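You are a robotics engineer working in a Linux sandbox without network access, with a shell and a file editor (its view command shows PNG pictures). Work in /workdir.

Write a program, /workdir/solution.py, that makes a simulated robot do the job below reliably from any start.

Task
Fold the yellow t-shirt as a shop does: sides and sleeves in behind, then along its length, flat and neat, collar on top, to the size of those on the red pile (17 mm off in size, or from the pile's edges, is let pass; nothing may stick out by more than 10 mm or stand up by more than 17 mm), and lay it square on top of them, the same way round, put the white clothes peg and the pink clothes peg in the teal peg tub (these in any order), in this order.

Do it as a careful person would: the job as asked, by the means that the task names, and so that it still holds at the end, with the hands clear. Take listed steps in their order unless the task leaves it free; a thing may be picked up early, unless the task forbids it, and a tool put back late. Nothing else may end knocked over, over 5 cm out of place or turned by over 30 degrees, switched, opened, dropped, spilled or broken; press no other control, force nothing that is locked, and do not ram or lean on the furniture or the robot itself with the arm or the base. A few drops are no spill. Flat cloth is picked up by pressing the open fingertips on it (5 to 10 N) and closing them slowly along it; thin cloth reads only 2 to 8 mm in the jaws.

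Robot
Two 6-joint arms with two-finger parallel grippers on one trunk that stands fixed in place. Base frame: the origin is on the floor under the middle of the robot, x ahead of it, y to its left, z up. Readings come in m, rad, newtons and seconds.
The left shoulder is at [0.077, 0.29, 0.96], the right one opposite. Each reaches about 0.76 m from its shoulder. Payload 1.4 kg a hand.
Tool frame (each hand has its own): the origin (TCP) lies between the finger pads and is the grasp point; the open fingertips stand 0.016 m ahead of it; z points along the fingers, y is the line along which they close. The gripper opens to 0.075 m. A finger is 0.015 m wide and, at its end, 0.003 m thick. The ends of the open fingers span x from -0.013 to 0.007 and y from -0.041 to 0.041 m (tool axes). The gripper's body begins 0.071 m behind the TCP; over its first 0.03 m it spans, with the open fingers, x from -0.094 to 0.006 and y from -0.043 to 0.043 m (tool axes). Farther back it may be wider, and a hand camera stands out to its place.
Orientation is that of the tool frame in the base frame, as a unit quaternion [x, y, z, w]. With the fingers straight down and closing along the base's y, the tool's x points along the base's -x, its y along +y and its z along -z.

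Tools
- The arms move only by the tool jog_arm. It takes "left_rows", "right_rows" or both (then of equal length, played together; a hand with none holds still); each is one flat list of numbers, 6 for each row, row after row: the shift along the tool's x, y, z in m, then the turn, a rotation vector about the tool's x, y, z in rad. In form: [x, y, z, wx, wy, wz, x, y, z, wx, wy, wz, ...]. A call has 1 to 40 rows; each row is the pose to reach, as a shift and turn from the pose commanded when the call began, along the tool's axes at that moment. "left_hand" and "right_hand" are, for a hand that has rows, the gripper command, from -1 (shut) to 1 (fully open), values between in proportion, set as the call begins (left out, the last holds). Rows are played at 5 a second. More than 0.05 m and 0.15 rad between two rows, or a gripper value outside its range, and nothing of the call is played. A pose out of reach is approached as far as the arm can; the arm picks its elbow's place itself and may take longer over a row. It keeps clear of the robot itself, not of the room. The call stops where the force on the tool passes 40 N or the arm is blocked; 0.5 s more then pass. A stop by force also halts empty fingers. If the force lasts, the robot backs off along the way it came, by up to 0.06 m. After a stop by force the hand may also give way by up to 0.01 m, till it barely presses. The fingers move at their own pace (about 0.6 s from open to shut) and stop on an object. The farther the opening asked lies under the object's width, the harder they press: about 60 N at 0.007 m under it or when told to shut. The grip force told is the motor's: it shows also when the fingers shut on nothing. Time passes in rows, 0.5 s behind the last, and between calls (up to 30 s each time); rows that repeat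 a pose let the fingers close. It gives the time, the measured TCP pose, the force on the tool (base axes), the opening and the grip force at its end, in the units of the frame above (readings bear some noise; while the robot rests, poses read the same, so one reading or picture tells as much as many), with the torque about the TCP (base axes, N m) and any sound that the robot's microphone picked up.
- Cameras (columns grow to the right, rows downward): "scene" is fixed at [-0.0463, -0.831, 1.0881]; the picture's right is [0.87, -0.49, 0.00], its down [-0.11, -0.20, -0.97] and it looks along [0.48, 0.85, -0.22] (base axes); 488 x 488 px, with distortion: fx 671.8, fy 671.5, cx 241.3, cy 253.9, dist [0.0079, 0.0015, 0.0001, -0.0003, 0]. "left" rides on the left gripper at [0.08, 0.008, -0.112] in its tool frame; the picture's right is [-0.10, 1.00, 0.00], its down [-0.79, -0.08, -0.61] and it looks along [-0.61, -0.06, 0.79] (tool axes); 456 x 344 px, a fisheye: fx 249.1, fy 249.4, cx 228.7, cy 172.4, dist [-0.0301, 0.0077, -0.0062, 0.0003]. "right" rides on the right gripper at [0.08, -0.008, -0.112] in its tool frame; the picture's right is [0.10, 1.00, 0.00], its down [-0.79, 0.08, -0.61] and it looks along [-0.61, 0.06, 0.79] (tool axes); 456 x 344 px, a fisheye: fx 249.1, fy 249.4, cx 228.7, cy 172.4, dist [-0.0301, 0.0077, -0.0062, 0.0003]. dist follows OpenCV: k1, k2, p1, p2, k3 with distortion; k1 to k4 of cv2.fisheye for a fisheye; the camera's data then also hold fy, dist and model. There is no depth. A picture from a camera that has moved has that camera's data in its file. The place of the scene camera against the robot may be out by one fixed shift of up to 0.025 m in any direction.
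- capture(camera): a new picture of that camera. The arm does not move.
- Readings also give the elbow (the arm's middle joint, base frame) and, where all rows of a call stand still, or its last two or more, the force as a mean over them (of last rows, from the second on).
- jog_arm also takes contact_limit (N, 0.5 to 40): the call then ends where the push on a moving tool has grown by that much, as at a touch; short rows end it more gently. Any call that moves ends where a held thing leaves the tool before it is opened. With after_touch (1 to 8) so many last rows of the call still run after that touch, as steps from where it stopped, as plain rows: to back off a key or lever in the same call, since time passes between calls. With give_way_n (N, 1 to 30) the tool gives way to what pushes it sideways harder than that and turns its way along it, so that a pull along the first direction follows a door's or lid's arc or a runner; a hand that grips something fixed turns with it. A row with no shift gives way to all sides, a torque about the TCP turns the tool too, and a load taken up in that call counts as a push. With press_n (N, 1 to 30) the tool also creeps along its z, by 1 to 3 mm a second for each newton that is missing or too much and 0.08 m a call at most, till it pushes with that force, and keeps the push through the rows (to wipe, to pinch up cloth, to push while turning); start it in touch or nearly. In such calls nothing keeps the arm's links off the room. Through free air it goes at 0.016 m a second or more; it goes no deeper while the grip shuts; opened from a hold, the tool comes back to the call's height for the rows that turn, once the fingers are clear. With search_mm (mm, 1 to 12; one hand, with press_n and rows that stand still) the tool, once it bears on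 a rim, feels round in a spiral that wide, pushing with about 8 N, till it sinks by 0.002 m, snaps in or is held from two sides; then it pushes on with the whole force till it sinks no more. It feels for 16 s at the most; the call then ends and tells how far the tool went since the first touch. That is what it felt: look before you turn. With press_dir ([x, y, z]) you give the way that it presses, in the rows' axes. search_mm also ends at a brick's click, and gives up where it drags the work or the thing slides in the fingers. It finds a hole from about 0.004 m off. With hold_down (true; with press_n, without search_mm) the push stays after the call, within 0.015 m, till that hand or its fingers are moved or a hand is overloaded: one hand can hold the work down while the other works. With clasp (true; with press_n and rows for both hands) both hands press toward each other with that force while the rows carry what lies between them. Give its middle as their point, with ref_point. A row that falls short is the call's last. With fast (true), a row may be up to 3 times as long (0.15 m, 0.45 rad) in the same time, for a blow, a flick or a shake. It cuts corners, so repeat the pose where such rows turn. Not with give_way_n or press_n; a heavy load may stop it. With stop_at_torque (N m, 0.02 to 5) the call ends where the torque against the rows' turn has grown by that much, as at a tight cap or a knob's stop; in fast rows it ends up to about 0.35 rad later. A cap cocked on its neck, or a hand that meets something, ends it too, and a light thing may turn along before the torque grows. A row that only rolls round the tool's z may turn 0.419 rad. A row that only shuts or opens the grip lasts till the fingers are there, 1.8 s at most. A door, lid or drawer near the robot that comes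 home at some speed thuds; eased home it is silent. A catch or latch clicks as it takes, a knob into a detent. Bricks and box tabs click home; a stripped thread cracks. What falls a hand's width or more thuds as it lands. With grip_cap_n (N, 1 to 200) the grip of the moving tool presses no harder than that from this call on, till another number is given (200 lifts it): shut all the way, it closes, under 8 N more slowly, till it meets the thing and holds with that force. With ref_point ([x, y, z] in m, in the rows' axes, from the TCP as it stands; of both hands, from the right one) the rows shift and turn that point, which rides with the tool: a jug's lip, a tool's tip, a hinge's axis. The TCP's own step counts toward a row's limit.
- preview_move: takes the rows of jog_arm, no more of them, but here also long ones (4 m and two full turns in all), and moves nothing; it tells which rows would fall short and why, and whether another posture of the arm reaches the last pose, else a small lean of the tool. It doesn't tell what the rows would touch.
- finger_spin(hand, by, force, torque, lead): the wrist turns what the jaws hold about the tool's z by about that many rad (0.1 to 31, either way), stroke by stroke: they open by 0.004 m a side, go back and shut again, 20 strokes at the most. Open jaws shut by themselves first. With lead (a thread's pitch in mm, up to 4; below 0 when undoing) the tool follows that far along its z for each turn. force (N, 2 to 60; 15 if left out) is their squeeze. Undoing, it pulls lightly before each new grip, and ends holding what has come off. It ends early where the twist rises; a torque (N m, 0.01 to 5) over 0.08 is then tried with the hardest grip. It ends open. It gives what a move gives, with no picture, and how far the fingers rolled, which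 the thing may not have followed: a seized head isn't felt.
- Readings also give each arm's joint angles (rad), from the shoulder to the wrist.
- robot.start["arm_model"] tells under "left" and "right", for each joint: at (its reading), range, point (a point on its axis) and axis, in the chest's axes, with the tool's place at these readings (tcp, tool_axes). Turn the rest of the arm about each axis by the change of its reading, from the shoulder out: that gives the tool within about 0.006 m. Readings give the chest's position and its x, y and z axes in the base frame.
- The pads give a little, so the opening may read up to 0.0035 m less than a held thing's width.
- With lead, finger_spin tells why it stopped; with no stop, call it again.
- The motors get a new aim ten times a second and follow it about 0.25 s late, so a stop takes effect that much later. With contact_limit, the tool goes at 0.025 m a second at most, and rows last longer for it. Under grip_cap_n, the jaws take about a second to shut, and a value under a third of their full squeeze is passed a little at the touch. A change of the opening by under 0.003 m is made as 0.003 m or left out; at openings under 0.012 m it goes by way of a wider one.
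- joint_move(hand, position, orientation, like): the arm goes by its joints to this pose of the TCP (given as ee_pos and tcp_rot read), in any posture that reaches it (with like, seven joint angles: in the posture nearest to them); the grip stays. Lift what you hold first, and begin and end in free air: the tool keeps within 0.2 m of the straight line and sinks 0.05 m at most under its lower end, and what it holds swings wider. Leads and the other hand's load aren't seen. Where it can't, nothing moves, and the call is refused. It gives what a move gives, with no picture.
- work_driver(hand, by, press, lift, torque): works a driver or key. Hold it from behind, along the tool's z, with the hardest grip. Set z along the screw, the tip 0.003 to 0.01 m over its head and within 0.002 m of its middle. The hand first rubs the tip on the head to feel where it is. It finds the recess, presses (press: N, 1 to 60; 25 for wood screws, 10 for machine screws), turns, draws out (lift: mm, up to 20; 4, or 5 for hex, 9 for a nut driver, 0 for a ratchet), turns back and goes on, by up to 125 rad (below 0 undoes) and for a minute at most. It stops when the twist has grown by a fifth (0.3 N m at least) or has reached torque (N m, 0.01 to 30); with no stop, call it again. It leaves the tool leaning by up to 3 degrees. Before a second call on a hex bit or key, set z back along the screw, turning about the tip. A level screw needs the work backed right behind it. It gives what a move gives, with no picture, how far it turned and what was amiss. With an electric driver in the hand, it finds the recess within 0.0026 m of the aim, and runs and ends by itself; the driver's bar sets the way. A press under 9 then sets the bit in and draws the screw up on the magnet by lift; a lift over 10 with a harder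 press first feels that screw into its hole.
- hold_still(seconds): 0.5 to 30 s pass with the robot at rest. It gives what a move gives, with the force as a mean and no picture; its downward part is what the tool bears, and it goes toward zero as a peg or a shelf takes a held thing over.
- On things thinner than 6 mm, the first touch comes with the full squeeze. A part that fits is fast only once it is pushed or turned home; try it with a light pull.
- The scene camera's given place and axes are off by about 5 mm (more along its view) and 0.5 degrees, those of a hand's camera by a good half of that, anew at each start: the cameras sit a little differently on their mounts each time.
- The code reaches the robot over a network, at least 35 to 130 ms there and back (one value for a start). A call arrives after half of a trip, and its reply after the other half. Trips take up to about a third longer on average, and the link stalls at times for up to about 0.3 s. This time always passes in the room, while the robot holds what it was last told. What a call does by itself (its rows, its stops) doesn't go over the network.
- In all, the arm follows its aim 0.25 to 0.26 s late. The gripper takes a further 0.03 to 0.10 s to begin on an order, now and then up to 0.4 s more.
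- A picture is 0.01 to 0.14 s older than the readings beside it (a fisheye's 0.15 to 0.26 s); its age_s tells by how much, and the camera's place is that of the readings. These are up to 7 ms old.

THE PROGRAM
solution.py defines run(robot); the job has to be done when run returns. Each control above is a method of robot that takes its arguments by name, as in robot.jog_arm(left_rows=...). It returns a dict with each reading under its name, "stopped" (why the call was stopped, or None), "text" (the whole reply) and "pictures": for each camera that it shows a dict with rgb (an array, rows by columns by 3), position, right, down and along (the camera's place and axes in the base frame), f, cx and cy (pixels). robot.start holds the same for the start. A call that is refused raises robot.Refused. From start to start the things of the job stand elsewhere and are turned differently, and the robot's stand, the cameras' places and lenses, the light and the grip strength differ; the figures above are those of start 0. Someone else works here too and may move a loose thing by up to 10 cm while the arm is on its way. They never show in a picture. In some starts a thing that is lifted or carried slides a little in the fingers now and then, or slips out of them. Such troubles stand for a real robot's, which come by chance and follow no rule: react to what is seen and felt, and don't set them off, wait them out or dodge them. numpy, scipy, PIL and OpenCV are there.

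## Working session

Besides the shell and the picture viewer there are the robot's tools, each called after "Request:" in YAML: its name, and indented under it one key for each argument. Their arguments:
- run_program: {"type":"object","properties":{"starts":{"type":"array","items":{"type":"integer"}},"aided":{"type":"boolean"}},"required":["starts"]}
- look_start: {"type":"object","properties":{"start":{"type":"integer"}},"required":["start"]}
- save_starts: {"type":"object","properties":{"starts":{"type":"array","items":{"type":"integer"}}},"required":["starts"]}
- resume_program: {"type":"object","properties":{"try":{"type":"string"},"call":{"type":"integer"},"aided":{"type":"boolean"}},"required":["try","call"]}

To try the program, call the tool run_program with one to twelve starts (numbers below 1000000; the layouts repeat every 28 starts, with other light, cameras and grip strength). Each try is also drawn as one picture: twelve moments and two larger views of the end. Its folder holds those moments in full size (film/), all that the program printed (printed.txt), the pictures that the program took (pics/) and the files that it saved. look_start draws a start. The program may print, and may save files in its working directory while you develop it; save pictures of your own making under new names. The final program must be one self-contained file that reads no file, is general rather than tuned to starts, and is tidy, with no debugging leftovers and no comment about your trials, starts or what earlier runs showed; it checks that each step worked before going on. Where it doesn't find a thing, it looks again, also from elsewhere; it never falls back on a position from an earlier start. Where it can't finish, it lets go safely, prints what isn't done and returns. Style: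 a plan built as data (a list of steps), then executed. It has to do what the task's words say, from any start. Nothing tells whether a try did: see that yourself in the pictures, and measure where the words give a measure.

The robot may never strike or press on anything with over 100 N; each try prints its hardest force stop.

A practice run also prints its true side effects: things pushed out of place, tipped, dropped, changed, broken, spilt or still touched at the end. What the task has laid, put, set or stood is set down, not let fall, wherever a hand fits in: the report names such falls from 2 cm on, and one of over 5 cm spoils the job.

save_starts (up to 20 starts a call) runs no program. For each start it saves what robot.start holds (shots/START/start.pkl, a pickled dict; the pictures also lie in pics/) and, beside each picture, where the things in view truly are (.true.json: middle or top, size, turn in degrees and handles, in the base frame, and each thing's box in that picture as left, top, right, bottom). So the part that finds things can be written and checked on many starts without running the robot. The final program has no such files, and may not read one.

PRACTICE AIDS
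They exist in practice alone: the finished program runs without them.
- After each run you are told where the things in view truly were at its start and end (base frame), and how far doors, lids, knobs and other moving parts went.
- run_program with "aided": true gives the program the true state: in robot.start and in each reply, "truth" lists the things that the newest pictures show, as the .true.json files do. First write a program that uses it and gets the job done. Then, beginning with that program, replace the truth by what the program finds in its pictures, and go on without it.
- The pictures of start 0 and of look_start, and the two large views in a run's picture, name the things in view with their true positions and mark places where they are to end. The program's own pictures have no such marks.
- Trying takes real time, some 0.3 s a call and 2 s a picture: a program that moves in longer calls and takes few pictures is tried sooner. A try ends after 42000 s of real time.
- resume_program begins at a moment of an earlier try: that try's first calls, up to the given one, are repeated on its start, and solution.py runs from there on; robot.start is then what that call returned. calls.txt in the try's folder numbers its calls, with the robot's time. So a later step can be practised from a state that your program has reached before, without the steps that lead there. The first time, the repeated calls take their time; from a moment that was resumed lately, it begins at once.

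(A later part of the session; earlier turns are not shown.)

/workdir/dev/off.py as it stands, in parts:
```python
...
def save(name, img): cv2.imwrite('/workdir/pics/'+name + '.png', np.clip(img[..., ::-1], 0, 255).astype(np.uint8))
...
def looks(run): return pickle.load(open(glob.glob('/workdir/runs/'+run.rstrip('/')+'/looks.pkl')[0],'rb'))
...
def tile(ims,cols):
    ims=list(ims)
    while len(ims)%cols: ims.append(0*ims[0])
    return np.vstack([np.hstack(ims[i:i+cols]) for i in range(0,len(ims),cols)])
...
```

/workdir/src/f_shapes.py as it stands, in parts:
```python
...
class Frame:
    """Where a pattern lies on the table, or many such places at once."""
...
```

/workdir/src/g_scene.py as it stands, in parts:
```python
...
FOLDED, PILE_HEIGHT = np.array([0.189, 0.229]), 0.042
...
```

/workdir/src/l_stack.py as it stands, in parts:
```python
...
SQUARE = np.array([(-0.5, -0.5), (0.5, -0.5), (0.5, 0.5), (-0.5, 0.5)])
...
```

View /workdir/runs/047_start147/film.png

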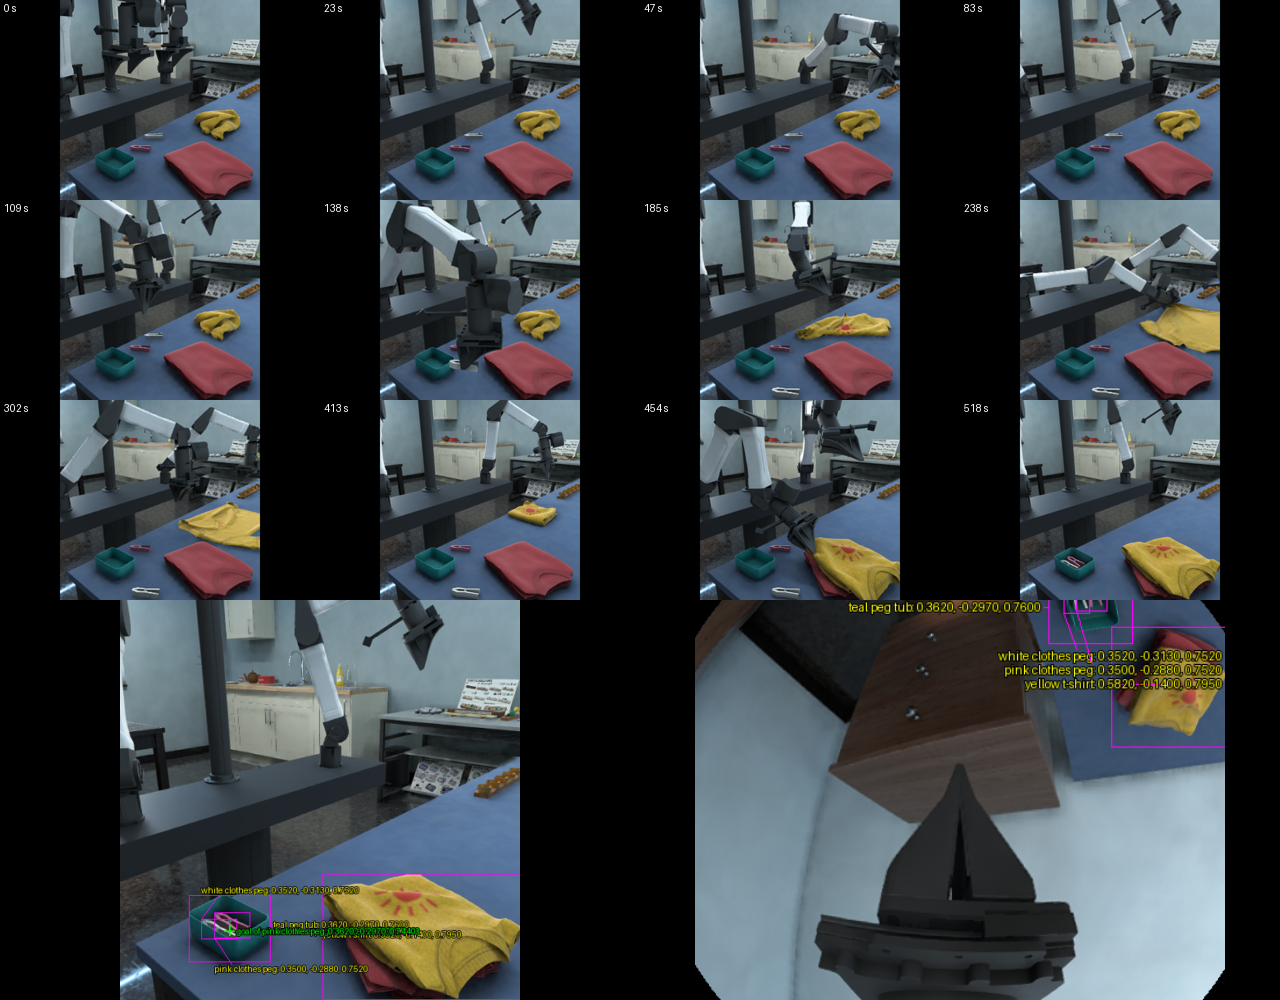

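```bash
cd /workdir && cat dev/folds.py dev/held.py dev/rows.py | head -60; for s in 141 146 147; do echo == $s; sed -n '/STEP lay it on the pile/,/RESULT/p' runs/047_start$s/log.txt | grep -v -E 'course|look' | cut -c1-190 | head -16; done
```

```text
# folds.py run size regex cols [starts]: looks whose note matches
import sys,glob,cv2,numpy as np,re
run,sz,rx,cols=sys.argv[1],int(sys.argv[2]),sys.argv[3],int(sys.argv[4]); only=sys.argv[5:]; ims=[]
for r in sorted(glob.glob('/workdir/runs/%s_*'%run),key=lambda f:int(f.split('start')[-1])):
    if only and r.split('start')[-1] not in only: continue
    for n,note in re.findall(r'\] look (\d+) (\S+)',open(r+'/log.txt').read()):
        if re.search(rx,note): ims.append(cv2.resize(cv2.imread(r+'/look%02d.png'%int(n)),(sz,sz),interpolation=cv2.INTER_AREA))
print(len(ims)); ims+=[0*ims[0]]*(-len(ims)%cols); cv2.imwrite('/workdir/pics/tmp.png',np.vstack([np.hstack(ims[i:i+cols]) for i in range(0,len(ims),cols)]))
# held.py size cols RUN_startS/first-last ...: looks in the pile's frame, with the rim fit
exec(open('/workdir/dev/off.py').read())
ims=[]; N=int(sys.argv[1])
class O: pass
def hauls():
    for a in sys.argv[3:]:
        for r in sorted(glob.glob('/workdir/runs/'+a)):
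            try: LK=looks(os.path.basename(r))
            except Exception: continue
            for i,k in enumerate(LK):
                if i and 'haul' in k and 'haul' not in LK[i-1]: first=k
                if i and 'haul' in LK[i-1]: yield int(r.split('start')[-1]),i+1,first,LK[i-1]['haul'],k
for st,i,first,h,k in hauls():
    if norm(h['places'][-1])>.2: continue
    sc=scene_of(st); P=Frame(*h['pile']); eyes=Eyes(None,sc); fo=O(); fo.packet=Packet(eyes.sight(views_of(first),first['c'],.015).outline,first['haul']['turn']+P.turn)
    g=Grid(P.origin,.3,.001); V=views_of(k); im=top_view(V[:1] if 'haul' in k else V,g,.056)[0].clip(0,255).astype(np.uint8)
    u=np.linspace(-.18,.18,N); Q=np.stack(np.meshgrid(u-.02,.02-u),-1); m=np.float32(g.pixels(P(Q))); im=cv2.remap(im,m[...,0],m[...,1],1)
    px=lambda p:((np.array(p)*[1,-1]+[.2,.2])/.36*N).astype(np.int32); cv2.polylines(im,[px(SQUARE*FOLDED)],True,(255,255,255))
    rig=O(); rig.look_at=lambda *a:V[:1]; arm=O(); arm.partner=0; hold=np.array([.07,-.066]); t=P.turn+wrap(h['point'][-1]-first['haul']['entry'])+.1; e=Frame(Frame(P(h['places'][-1]),t)(-hold),t)
    f=Stacker(rig,sc,None,eyes,fo).watch(arm,hold,e); cv2.polylines(im,[px(P.local(f(fo.packet.frame.local(fo.packet.outline.points))))],True,(0,255,255) if f is not e else (255,0,255)); cv2.circle(im,tuple(px(h['places'][-1])),3,(0,255,0),-1)
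    cv2.putText(im,'%s/%d %s %.2f'%(st,i,(P.local(f.origin)*1000).round().astype(int),wrap(f.turn-P.turn)),(3,14),0,.45,(255,255,255)); ims.append(im)
save('tmp',tile(ims,int(sys.argv[2])))
# rows.py run size [first last] [starts..]: one row of looks per start
import sys,glob,cv2,numpy as np,re
run,sz=sys.argv[1],int(sys.argv[2]); a,b=(int(x) for x in (sys.argv[3:5] or (0,99))); only=sys.argv[5:]
R=sorted(glob.glob('/workdir/runs/%s_*'%run),key=lambda f:int(f.split('start')[-1])); rows=[]
for r in R:
    if only and r.split('start')[-1] not in only: continue
    rows.append([cv2.resize(cv2.imread(f),(sz,sz),interpolation=cv2.INTER_AREA) for f in sorted(glob.glob(r+'/look*.png'))[a:b]])
rows=[r for r in rows if r]; n=max(map(len,rows)); cv2.imwrite('/workdir/pics/tmp.png',np.vstack([np.hstack(r+[0*r[0]]*(n-len(r))) for r in rows]))
== 141
[1400|436|c282] STEP lay it on the pile
[1406|444|c289]   packet [0.177, 0.226] [0.612, -0.099] 4.4186
[1406|444|c289]   packet [0.188, 0.21] [0.389, 0.29] 6.1822
[1408|446|c290]   haul r 0.15 cost 7.6 from [-271, -249] 1.75 tw [-0.0, -0.4] expect [0, 0] 0.002 end [66, -53] 0.002
[1409|446|c291]    ?? right hand would fall short: row 5, 12 (row 5: the arm can't take that pose from this posture; short by 0.081 m and 3.526 rad; another posture of the arm reaches the la
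[1455|456|c295]   pinch True [7.8] [[1.0, -1.0, -1.0]]
[1455|456|c295]   haul r 0.17 cost 7.7 from [-271, -249] 1.75 tw [0.0, -0.41] expect [-15, 57] 0.635 end [66, -53] 0.002
[1578|456|c295]    MOVED folded red t-shirt [0.611, -0.091, 0.771] [0.604, -0.106, 0.771]
[1578|465|c296]   follow True [7.5] [[-2.0, 1.0, -5.0]]
[1621|468|c299]   truth [[66, 44], [-40, 187], [-191, 87], [-76, -70], [-125, 122], [-62, 64]]
[1621|468|c299] True   seen [-30, 49] 0.432 hold [93, -37] hand [70, 54] 0.509
[1621|468|c299]   haul r 0.37 cost 1.9 from [70, 54] 0.43 tw [-0.3, -0.17] expect [-5, 24] 0.216 end [93, -38] 0.004
[1645|470|c300]   follow True [7.5] [[-0.0, -2.0, -4.0]]
[1670|471|c303]   truth [[105, 9], [13, 165], [-150, 75], [-48, -89], [-87, 116], [-22, 43]]
[1670|471|c303] True   seen [-4, 43] 0.254 hold [86, -59] hand [94, 7] 0.531
[1670|471|c303]   haul r 0.33 cost 2.1 from [94, 7] 0.25 tw [-0.05, 0.06] expect [-4, 16] 0.067 end [87, -59] -0.003
== 146
[1888|525|c336] STEP lay it on the pile
[1894|533|c343]   packet [0.177, 0.222] [0.686, -0.273] 4.5129
[1894|533|c343]   packet [0.192, 0.214] [0.495, 0.314] 6.4322
[1896|535|c344]   haul r -0.35 cost 15.8 from [-507, -224] 1.92 tw [-0.0, -0.31] expect [0, 0] 0.002 end [68, -55] 0.002
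[1897|535|c345]    ?? right hand would fall short: row 5, 7 (row 5: the arm is stretched; short by 0.043 m and 4.328 rad; another posture of the arm reaches the last pose)
[1940|544|c349]   pinch True [8.5] [[0.0, -0.0, 4.0]]
[1940|544|c349]   haul r -0.47 cost 12.2 from [-507, -224] 1.92 tw [0.0, -0.29] expect [-6, 56] 0.542 end [68, -55] 0.002
[2083|553|c350]    MOVED folded red t-shirt [0.695, -0.279, 0.771] [0.667, -0.297, 0.771]
[2083|556|c351]   follow True [8.3] [[-1.0, 1.0, -6.0]]
[2124|558|c354]   truth [[46, 93], [-126, 238], [-246, 103], [-81, -38], [-177, 192], [-92, 95]]
[2124|558|c354] True   seen [-32, 74] 0.388 hold [93, -71] hand [80, 44] -0.091
[2124|558|c354]   haul r -0.32 cost 1.5 from [80, 44] 0.39 tw [-0.17, 0.07] expect [-17, 35] 0.123 end [93, -70] -0.001
[2148|560|c355]   follow True [8.3] [[-1.0, 0.0, -5.0]]
[2169|562|c358]   truth [[-40, 208], [-188, 114], [-68, -67], [85, 36], [-100, 177], [-48, 67]]
[2169|562|c358] True   seen [-3, 28] 0.067 hold [83, -57] hand [84, -23] -0.074
[2169|562|c358]   haul r -0.26 cost 2.9 from [84, -23] 0.07 tw [0.12, 0.13] expect [-2, 19] 0.025 end [86, -57] -0.02
== 147
[1325|412|c277] STEP lay it on the pile
[1333|422|c284]   packet [0.177, 0.217] [0.577, -0.141] 4.3955
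[1333|422|c284]   packet [0.189, 0.227] [0.376, 0.306] 6.3064
[1335|425|c285]   haul r 0.15 cost 6.2 from [-330, -242] 1.9 tw [-0.0, -0.29] expect [0, 0] 0.002 end [67, -62] 0.002
[1336|425|c286]    ?? right hand would fall short: row 4, 14 (row 4: the arm can't take that pose from this posture; short by 0.158 m and 3.595 rad; another posture of the arm reaches the la
[1375|435|c290]   pinch True [7.8] [[-1.0, -0.0, 1.0]]
[1375|435|c290]   haul r 0.16 cost 6.3 from [-330, -242] 1.9 tw [0.0, -0.3] expect [-4, 49] 0.492 end [67, -62] 0.002
[1512|435|c290]    MOVED folded red t-shirt [0.583, -0.134, 0.771] [0.578, -0.147, 0.771]
[1536|446|c292]   follow True [7.6] [[-2.0, -0.0, -3.0]]
[1576|448|c295]   truth [[79, 27], [-44, 181], [-175, 89], [-62, -68], [-101, 130], [-46, 57]]
[1576|448|c295] True   seen [-11, 36] 0.41 hold [83, -47] hand [84, 26] 0.497
[1576|448|c295]   haul r 0.24 cost 3.2 from [84, 26] 0.41 tw [-0.16, -0.21] expect [1, 20] 0.259 end [83, -48] 0.005
[1595|450|c296]   follow True [7.6] [[-3.0, -1.0, -3.0]]
[1615|451|c299]   truth [[-14, 168], [-156, 91], [-57, -80], [95, -1], [-82, 134], [-25, 44]]
[1615|451|c299] True   seen [-3, 31] 0.264 hold [84, -59] hand [94, -4] 0.369
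[1615|451|c299]   haul r 0.24 cost 2.1 from [94, -4] 0.26 tw [-0.14, -0.06] expect [-2, 13] 0.092 end [85, -59] 0.002
```

```bash
cd /workdir && python3 dev/held.py 300 5 '047_start141' '047_start146' '047_start147' '047_start144' '047_start150' && echo ok
```

```text
ok
```

View /workdir/pics/tmp.png

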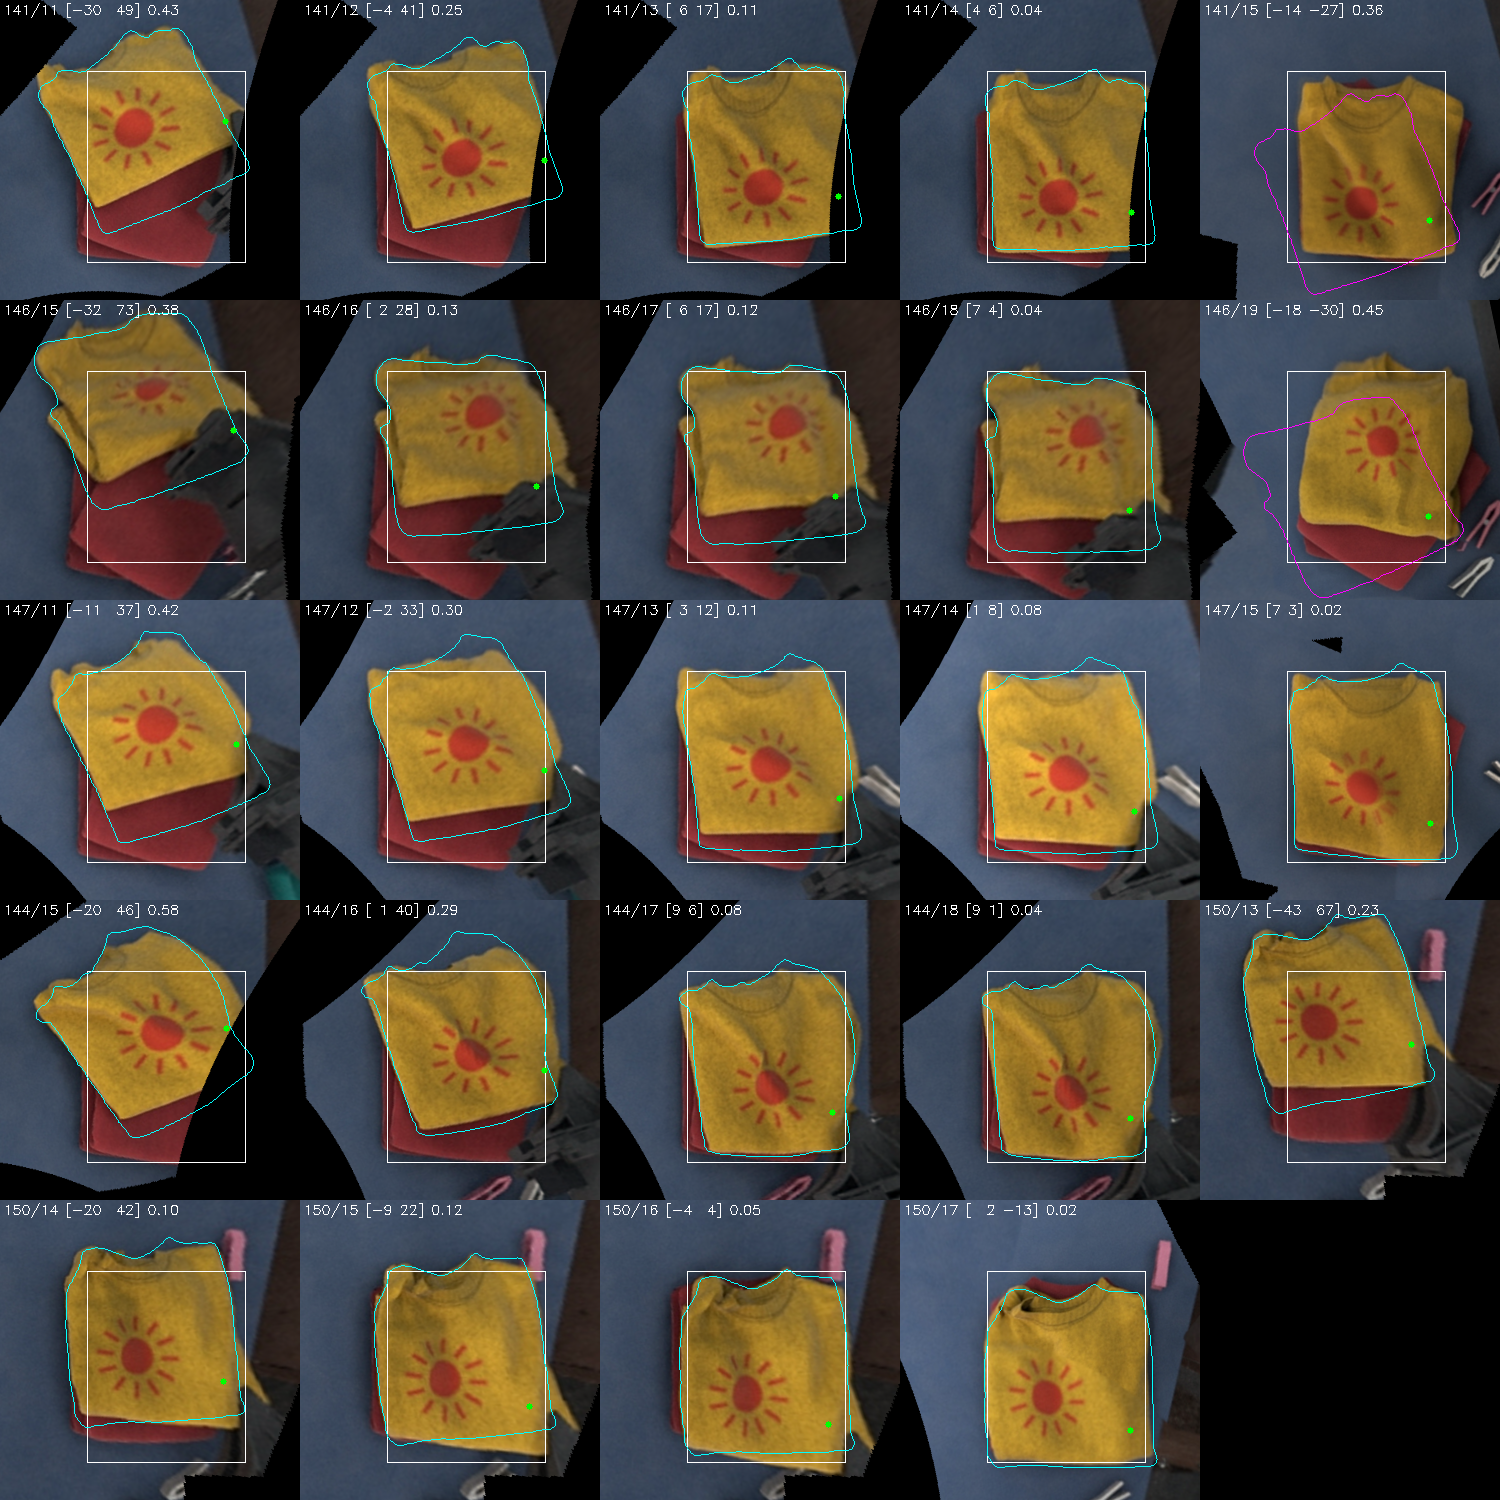

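```bash
cd /workdir && for s in 141 142 143 144 146 147 150 151; do echo == $s; sed -n '/STEP lay it on the pile/,/RESULT/p' runs/047_start$s/log.txt | grep -E 'course|!!|MOVED' | cut -c1-190 | head -4; done; sed -n 1,200p src/c_motion.py
```

```text
== 141
[1409|446|c290]   course r 61 372 1.3 
[1578|456|c295]    MOVED folded red t-shirt [0.611, -0.091, 0.771] [0.604, -0.106, 0.771]
== 142
[2228|619|c391]   course l 54 314 1.1 
[2370|628|c396]    MOVED folded red t-shirt [0.707, 0.22, 0.771] [0.708, 0.21, 0.771]
[2424|638|c400]    MOVED folded red t-shirt [0.708, 0.21, 0.771] [0.706, 0.2, 0.771]
[2528|661|c418]   course l 60 90 0.3 
== 143
[2586|749|c447]   course r 61 365 0.9 
== 144
[1811|550|c353]   course r 61 295 1.0 
[1974|560|c358]    MOVED folded red t-shirt [0.608, -0.126, 0.771] [0.601, -0.133, 0.771]
== 146
[1896|535|c344]   course r 72 303 1.2 
[2083|553|c350]    MOVED folded red t-shirt [0.695, -0.279, 0.771] [0.667, -0.297, 0.771]
== 147
[1335|425|c285]   course r 66 396 1.5 
[1512|435|c290]    MOVED folded red t-shirt [0.583, -0.134, 0.771] [0.578, -0.147, 0.771]
== 150
[1606|498|c319]   course r 62 336 1.2 
== 151
[2594|686|c451]   course r 48 204 0.9 
[2722|704|c460]    MOVED folded red t-shirt [0.669, 0.063, 0.771] [0.675, 0.051, 0.771]
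# ---------------------------------------------------------------- motion

class Rig:
    """Moves both arms in the base frame, making up for their calibration and friction."""

    def __init__(self, robot):
        self.robot = robot
        self.left, self.right = Arm("left", robot.start), Arm("right", robot.start)
        self.arms = self.right.partner, self.left.partner = [self.left, self.right]
        self.outlooks = {arm: self.make_outlooks(arm) for arm in self.arms}

    def note(self, reply):
        for arm in self.arms:
            arm.update(reply)

    def get_in_step(self, arm, q):
        """An absolute move, after which the commanded pose is known."""
        p, tool = forward(arm.base, q)
        reply = self.robot.joint_move(hand=arm.side, position=(p - TIP_AHEAD * tool[:, 2]).tolist(),
                                      orientation=Rotation.from_matrix(tool).as_quat().tolist())
        arm.way = np.sign(q - arm.read)
        self.note(reply)
        arm.aim, arm.command, arm.in_step = q.copy(), q.copy(), True

    def recover(self, arm):
        """After a call that broke off: up into free air and back in step."""
        p, tool = forward(arm.base, arm.read)
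        away = 0.04 * UP * (p[2] < TABLE + 0.12) + 0.02 * unit(forward(arm.base, arm.rest_joints())[0] - p)
        self.note(self.robot.jog_arm(**{arm.side + "_rows": [float(x) for share in (0.7, 1.4)
                                                             for x in (*(share * tool.T @ away), 0, 0, 0)]}))
        for q in (np.clip(arm.read, JOINT_LOW + 0.05, JOINT_HIGH - 0.05), arm.rest_joints()):
            try:
                return self.get_in_step(arm, q)
            except self.robot.Refused:
                continue
        raise Trouble(f"the {arm.side} arm is stuck")

    @staticmethod
    def commands(arm, track, pushes):
        """Joint commands that lead the track by the friction and press down with the given forces."""
        way, last, out = arm.way, arm.aim, []
        for q, push in zip(track, pushes):
            way = np.clip(way + (q - last) / 0.004, -1, 1)
            points, axes, tool = skeleton(arm.base, q)
            torque = np.cross(axes, points[5] + tool @ TIP - points) @ (-push * UP)
            out.append(q + JOINT_LAG * way + torque / JOINT_STIFFNESS)
            last = q
        return np.clip(out, JOINT_LOW - [0, 0, 0.08, 0.03, 0.03, 0.04], JOINT_HIGH + 0.035), way

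    def play(self, tracks, jaws=None, push=0.0, settle=0):
        """Plays joint tracks of equal length; False if the robot broke them off."""
        count = len(next(iter(tracks.values())))
        plans, ways = {}, {}
        for arm, track in tracks.items():
            commands, ways[arm] = self.commands(arm, track, np.broadcast_to(push, count))
            plans[arm] = [arm.command, *commands, *[commands[-1]] * settle]
        longest, i = 0.0, 1
        while i < len(plans[arm]):
            size = max(self.row_size(a, plan[i - 1], plan[i]) for a, plan in plans.items())
            if size > 2.9:
                for plan in plans.values():
                    plan.insert(i, (plan[i - 1] + plan[i]) / 2)
            else:
                longest, i = max(longest, size), i + 1
        for first in range(1, i, 40):
            call = {"fast": True} if longest > 0.98 else {}
            for arm, plan in plans.items():
                call[arm.side + "_rows"] = self.rows(arm, plan[first - 1], plan[first:first + 40])
                if jaws and arm in jaws:
                    arm.jaw = jaws[arm]
                    call[arm.side + "_hand"] = float(np.clip(2 * arm.jaw / JAW_OPEN - 1, -1, 1))
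            reply = self.robot.jog_arm(**call)
            self.note(reply)
            if reply["stopped"] or "out of reach" in reply["text"]:
                for arm in plans:
                    arm.aim, arm.command, arm.in_step = arm.read.copy(), arm.read.copy(), False
                return False
        for arm, plan in plans.items():
            arm.aim, arm.command, arm.way = np.array(tracks[arm][-1]), plan[-1], ways[arm]
        return True

    def allows(self, tracks):
        """Asks the robot whether it would follow these tracks."""
        call = {arm.side + "_rows": self.rows(arm, arm.command, track[::-1 - len(track) // 40][::-1])
                for arm, track in tracks.items()}
        try:
            return "would meet" not in self.robot.preview_move(**call)["text"]
        except self.robot.Refused:
            return True

    @staticmethod
    def rows(arm, origin, commands):
        p0, tool0 = forward(arm.base, origin)
        rows = []
        for q in commands:
            p, tool = forward(arm.base, q)
            rows += [*(tool0.T @ (p - p0 - TIP_AHEAD * (tool[:, 2] - tool0[:, 2]))), *turn_of(tool0.T @ tool)]
        return [float(x) for x in rows]

    def row_size(self, arm, q0, q1):
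        row = self.rows(arm, q0, [q1])
        return max(norm(row[:3]) / 0.05, norm(row[3:]) / 0.15)

    def swing(self, goals, jaws=None, settle=0, floor=0.1):
        """Moves by the joints through free air, keeping the fingertips `floor` above the table on the way."""
        count = int(max(np.ceil(abs((q - arm.aim) * [1, 1, 1, 0.7, 0.7, 0.6]).max() / 0.2) for arm, q in goals.items()))
        count = max(count, 1)
        tracks = {}
        for arm, goal in goals.items():
            tracks[arm] = [arm.aim + (goal - arm.aim) * i / count for i in range(1, count + 1)]
            for q in tracks[arm][:-1]:
                while forward(arm.base, q)[0][2] < TABLE + floor and q[1] > -0.9:
                    q[1] -= 0.03
        if not self.play(tracks, jaws, settle=settle):
            for arm in goals:
                self.recover(arm)

    def grip(self, jaws, rows=3, push=0.0):
        return self.play({arm: [arm.aim] * rows for arm in jaws}, jaws, push)

    def rest(self, *arms):
        goals = {arm: arm.rest_joints() for arm in arms if abs(arm.rest_joints() - arm.aim).max() > 0.02}
        if goals:
            self.swing(goals)

    def snap(self, arm):
        return View(arm, np.array(self.robot.capture(camera=arm.side)["pictures"][arm.side]["rgb"]))

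    def view_from(self, arm, q):
        self.swing({arm: q}, {arm: 0.0}, settle=2)
        if arm.width > 0.004:
            self.grip({arm: 0.0}, 2)
        return self.snap(arm)

    @staticmethod
    def make_outlooks(arm):
        """Postures well above the table to look from, with the camera's place and axes in each."""
        postures = np.random.default_rng(1).uniform([-1.2, -0.5, 0.5, 0.3, -0.8, -1.8], [1.2, 1.3, 2.0, 1.48, 0.8, 1.8],
                                                    (7000, 6))
        kept = []
        for q in postures:
            p, tool = forward(arm.base, q)
            if p[2] > TABLE + 0.17 and 0.22 < p[0] < 0.7 and tool[2, 2] < -0.5 and -0.1 < p[1] * arm.sign < 0.48:
                kept.append((q, p + tool @ arm.mount[0], tool @ arm.mount[1]))
        return [np.array(column) for column in zip(*kept)]

    def outlook_quality(self, arm, points):
        """For each outlook and point, how sharply and how squarely the point is seen past the other arm."""
        _, places, axes = self.outlooks[arm]
        offsets = points - places[:, None]
        at = np.clip(arm.lens.pixels(offsets @ axes), 0, [455, 343]).astype(int)
        clear = ndimage.binary_erosion(clear_pixels(arm.side, True), iterations=6)
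        balls = bodies(arm.partner.base, arm.partner.aim)[3] - places[:, None]
        along = np.maximum(unit(offsets) @ balls.transpose(0, 2, 1), 0)
        hidden = (norm(balls)[:, None]**2 - along**2 < BALLS**2).any(-1)
        return (clear[at[..., 1], at[..., 0]] & ~hidden) * abs(offsets[..., 2])**3 / norm(offsets)**4

    def free_outlooks(self, arm):
        """Parks the other arm unless it holds something, and tells which outlooks can be reached past it."""
        other = arm.partner
        if not other.holding:
            self.rest(other)
        balls = bodies(arm.base, np.linspace(arm.rest_joints(), self.outlooks[arm][0], 3)[1:])[3]
        gaps = norm(balls[..., None, :] - bodies(other.base, other.aim)[3]) - BALLS - BALLS[:, None]
        return gaps.min((0, 2, 3)) > 0.05

    def look_at(self, arm, places, count):
        """`count` views that together show these places on the table best."""
        quality = self.free_outlooks(arm)[:, None] * self.outlook_quality(arm, on_plane(places, 0.0))
        chosen = []
        for _ in range(3 * count):
            chosen = chosen[1:] if len(chosen) == count else chosen
            had = quality[chosen].max(0) if chosen else 0.0
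            chosen.append(np.log(np.maximum(quality, had) + 0.01 * quality + 0.05).sum(1).argmax())
        postures = sorted(self.outlooks[arm][0][chosen], key=lambda q: abs(q - arm.aim).max())
        return [self.view_from(arm, np.clip(q - arm.joint_error(q), JOINT_LOW, JOINT_HIGH)) for q in postures]

    def look_round(self, arm, places, count):
        """Views of these places from `count` different sides, taken as they are asked for."""
        self.rest(arm.partner)
        postures, cameras, _ = self.outlooks[arm]
        merit = np.log(self.outlook_quality(arm, on_plane(places, 0.02)) + 0.05).sum(1)
        for _ in range(count):
            best = merit.argmax()
            merit[norm(cameras - cameras[best]) < 0.09] = -np.inf
            yield self.view_from(arm, np.clip(postures[best] - arm.joint_error(postures[best]), JOINT_LOW, JOINT_HIGH))

    def by_distance(self, place):
        return sorted(self.arms, key=lambda arm: (arm.holding, arm.distance(place)))
```

```bash
cd /workdir && cat > /tmp/a.py <<'E'
exec(open('/workdir/dev/off.py').read())
ims=[]
for r in ['046_start112','046_start114','046_start128']+['047_start%d'%s for s in (143,150,141,144,146,147,151,142)]:
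    LK=looks(r); h=[k['haul'] for k in LK if 'haul' in k][0]
    N=380; im=np.zeros((N,N,3),np.uint8); px=lambda p:((np.array(p)*[1,-1]+[.55,.35])/.8*N).astype(np.int32)
    cv2.polylines(im,[px(SQUARE*FOLDED)],True,(255,80,80),2)
    for p,a in list(zip(h['places'],h['point']))[::-4]:
        f=Frame(p,a); cv2.polylines(im,[px(f([(0,0),(-.087,-.006),(-.087,.094),(-.12,.094),(-.12,-.006),(-.087,-.006)]))],False,(200,200,200))
    for p,a in list(zip(h['places'],h['point']))[::-8]:
        f=Frame(p,a-h['entry']+.2); cv2.polylines(im,[px(f(SQUARE*FOLDED-(.08,-.06)))],True,(255,255,0))
    cv2.polylines(im,[px(h['places'])],False,(0,255,0)); cv2.putText(im,r,(3,14),0,.5,(255,255,255)); ims.append(im)
save('tmp',tile(ims,4))
E
python3 /tmp/a.py; ls runs/047_start146/film; grep -n -E '^(349|350|351)' runs/047_start146/calls.txt | cut -c1-100
```

```text
00_0s.png
01_36s.png
02_61s.png
03_99s.png
04_143s.png
05_184s.png
06_267s.png
07_331s.png
08_459s.png
09_562s.png
10_567s.png
11_611s.png
349:349 544.5 s jog_arm
350:350 553.3 s jog_arm
351:351 556.1 s jog_arm
```

View /workdir/pics/tmp.png

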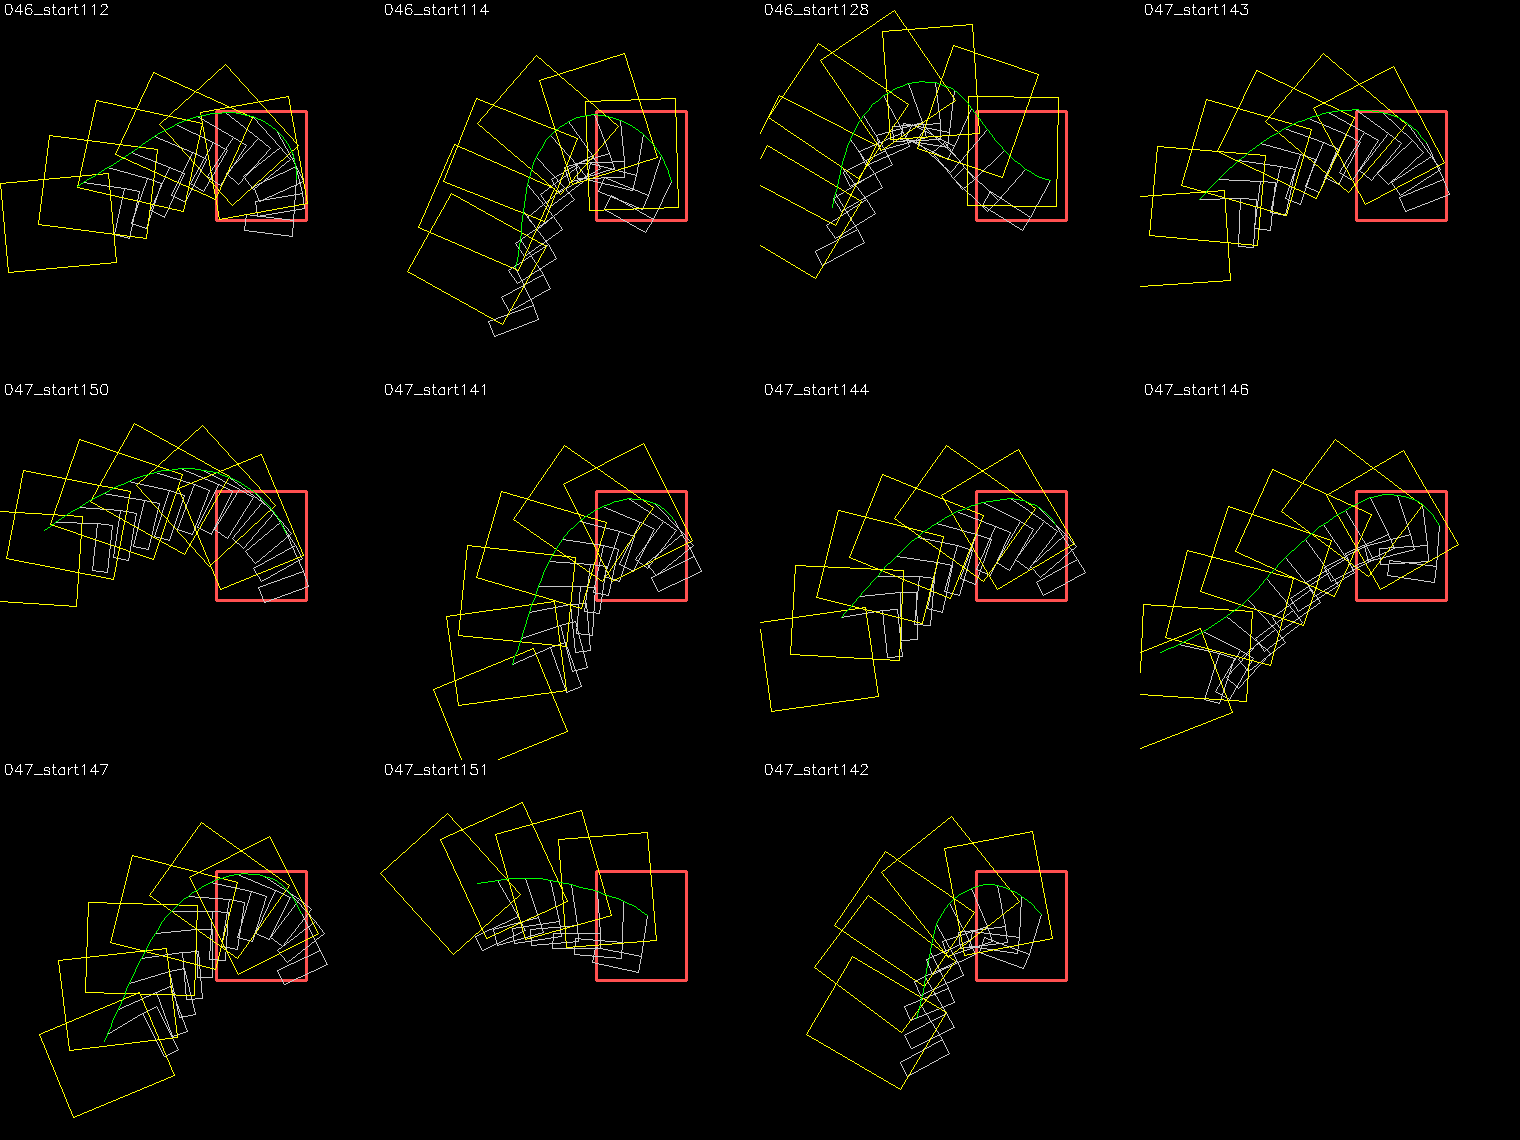

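```bash
cd /workdir && for r in runs/047_* runs/046_*; do awk -v r=${r#*start} '/STEP/{on=($0~/its length/)} on&&/pinch|follow|course/{ $1=""; print r, $0}' $r/log.txt; done | cut -c1-150; python3 dev/folds.py 047 300 'second_sleeve|its_length' 5 140 143 148 151
```

```text
140  course lr 44 409 2.5
140  course lr 44 349 1.1
140  pinch False [0.0, 0.0] [[5.0, 88.0, 106.0], [-6.0, -72.0, 112.0]]
140  course lr 42 370 0.9
140  course lr 43 350 0.6
140  course lr 44 326 0.5
140  course lr 45 296 0.4
140  pinch False [0.0, 0.0] [[5.0, 87.0, 106.0], [-15.0, -62.0, 112.0]]
140  course lr 42 344 0.7
140  course lr 43 318 0.4
140  pinch False [0.0, 0.0] [[3.0, 87.0, 108.0], [-4.0, -75.0, 111.0]]
141  course lr 45 480 1.7
141  course lr 46 349 1.2
141  pinch True [2.6, 2.9] [[6.0, -7.0, 2.0], [-2.0, -1.0, 5.0]]
141  follow True [2.3, 2.6] [[0.0, -3.0, 1.0], [2.0, 3.0, 11.0]]
142  course lr 50 828 10.0 r:gap5@49=10 r:py@49=5 r:pz@49=4
142  course lr 51 646 4.5 r:gap5@50=4 r:level@11=3 r:py@50=2
142  course lr 52 415 0.5
142  pinch True [1.9, 5.0] [[-1.0, -5.0, 6.0], [-2.0, -3.0, 5.0]]
142  follow True [1.6, 2.9] [[0.0, -1.0, 3.0], [2.0, 0.0, 5.0]]
143  course lr 43 294 0.4
143  pinch False [0.0, 0.0] [[4.0, 74.0, 112.0], [-18.0, -54.0, 113.0]]
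143  course lr 42 305 0.6
143  course lr 42 272 0.4
143  course lr 43 281 0.6
143  course lr 44 245 0.4
143  pinch True [2.0, 2.4] [[2.0, -8.0, 4.0], [-5.0, -7.0, 4.0]]
143  follow True [2.0, 2.0] [[-1.0, -3.0, 2.0], [1.0, -3.0, 4.0]]
144  course lr 43 368 4.2 r:gap5@42=4 r:py@42=3 r:pz@42=2
144  pinch True [2.5, 2.5] [[3.0, -3.0, 0.0], [-5.0, -1.0, 5.0]]
144  follow True [2.3, 2.3] [[-1.0, -3.0, 4.0], [2.0, -3.0, 4.0]]
146  course lr 44 395 0.4
146  pinch True [3.2, 4.8] [[-8.0, -5.0, 4.0], [-2.0, -5.0, 4.0]]
146  follow True [2.9, 4.3] [[-12.0, -5.0, 3.0], [8.0, -1.0, 9.0]]
147  course lr 43 494 5.7 r:gap5@42=6 r:pz@42=3 r:py@42=3
147  course lr 44 353 2.1
147  pinch True [2.2, 2.9] [[3.0, -4.0, 2.0], [-2.0, -4.0, 4.0]]
147  follow True [2.2, 2.7] [[-1.0, -2.0, 3.0], [1.0, -1.0, 3.0]]
148  course lr 45 432 2.9
148  pinch False [0.0, 0.0] [[8.0, 65.0, 112.0], [-17.0, -58.0, 111.0]]
148  course lr 44 371 0.5
148  pinch False [0.0, 0.0] [[11.0, 71.0, 110.0], [-20.0, -53.0, 111.0]]
148  course lr 43 360 0.6
148  pinch False [0.0, 0.0] [[15.0, 74.0, 107.0], [-21.0, -56.0, 110.0]]
150  course lr 42 282 0.2
150  pinch True [2.1, 3.9] [[0.0, -7.0, 0.0], [0.0, -3.0, 3.0]]
150  follow True [2.1, 2.4] [[-3.0, 0.0, 2.0], [1.0, -1.0, 3.0]]
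151  course lr 44 389 0.5
151  pinch False [0.0, 0.0] [[14.0, 74.0, 111.0], [-4.0, -61.0, 116.0]]
151  course lr 43 404 1.4
151  pinch False [0.0, 0.0] [[9.0, 67.0, 114.0], [-7.0, -60.0, 116.0]]
151  course lr 43 397 2.4
151  pinch True [1.8, 4.2] [[5.0, -4.0, 6.0], [2.0, -1.0, 6.0]]
151  follow False [1.8, 3.8] [[49.0, -360.0, 69.0], [46.0, -302.0, 67.0]]
151  course lr 45 660 9.2 r:py@44=9 r:gap9@44=7 r:pz@44=5
151  course lr 46 437 1.6
151  pinch True [2.9, 3.8] [[4.0, -5.0, 8.0], [2.0, -5.0, 7.0]]
151  follow True [2.6, 2.2] [[-1.0, -1.0, 1.0], [2.0, -0.0, 7.0]]
112  course lr 42 404 1.0
112  course lr 43 326 0.5
112  pinch True [1.8, 4.4] [[1.0, -6.0, 5.0], [-5.0, -4.0, 1.0]]
112  follow True [1.8, 4.0] [[-2.0, -1.0, 1.0], [1.0, 1.0, 4.0]]
114  course lr 50 736 5.6 r:gap5@49=6 l:level@11=5 arm5@11=3
114  course lr 51 534 1.2
114  pinch True [2.2, 3.8] [[5.0, -8.0, 5.0], [-1.0, -7.0, 1.0]]
114  follow True [1.9, 2.4] [[-2.0, -1.0, 1.0], [2.0, 2.0, 10.0]]
114  course lr 50 417 3.3 r:gap5@49=3 r:py@49=1 r:pz@49=1
114  pinch True [1.9, 3.0] [[3.0, -7.0, 6.0], [-6.0, -7.0, 2.0]]
114  follow True [1.9, 2.7] [[0.0, -1.0, 1.0], [2.0, -1.0, 7.0]]
118  course lr 43 357 0.5
118  course lr 44 339 0.4
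118  pinch True [3.0, 3.5] [[-2.0, -5.0, 4.0], [-2.0, -2.0, 3.0]]
118  follow True [2.7, 3.4] [[-7.0, -4.0, 3.0], [3.0, 1.0, 6.0]]
123  course lr 42 383 2.9
123  pinch False [0.0, 0.0] [[13.0, 69.0, 113.0], [-4.0, -62.0, 117.0]]
123  course lr 42 320 0.3
123  pinch True [2.3, 2.0] [[3.0, -4.0, 6.0], [-0.0, -4.0, 7.0]]
123  follow True [2.0, 2.0] [[0.0, -1.0, 2.0], [-0.0, 1.0, 4.0]]
128  course lr 43 555 3.3 r:gap5@42=3 r:py@42=2 r:pz@42=1
128  course lr 44 367 0.3
128  pinch True [2.4, 3.2] [[7.0, -6.0, 7.0], [1.0, -2.0, 5.0]]
128  follow True [2.2, 2.8] [[1.0, 0.0, 1.0], [-2.0, 2.0, 7.0]]
19
```

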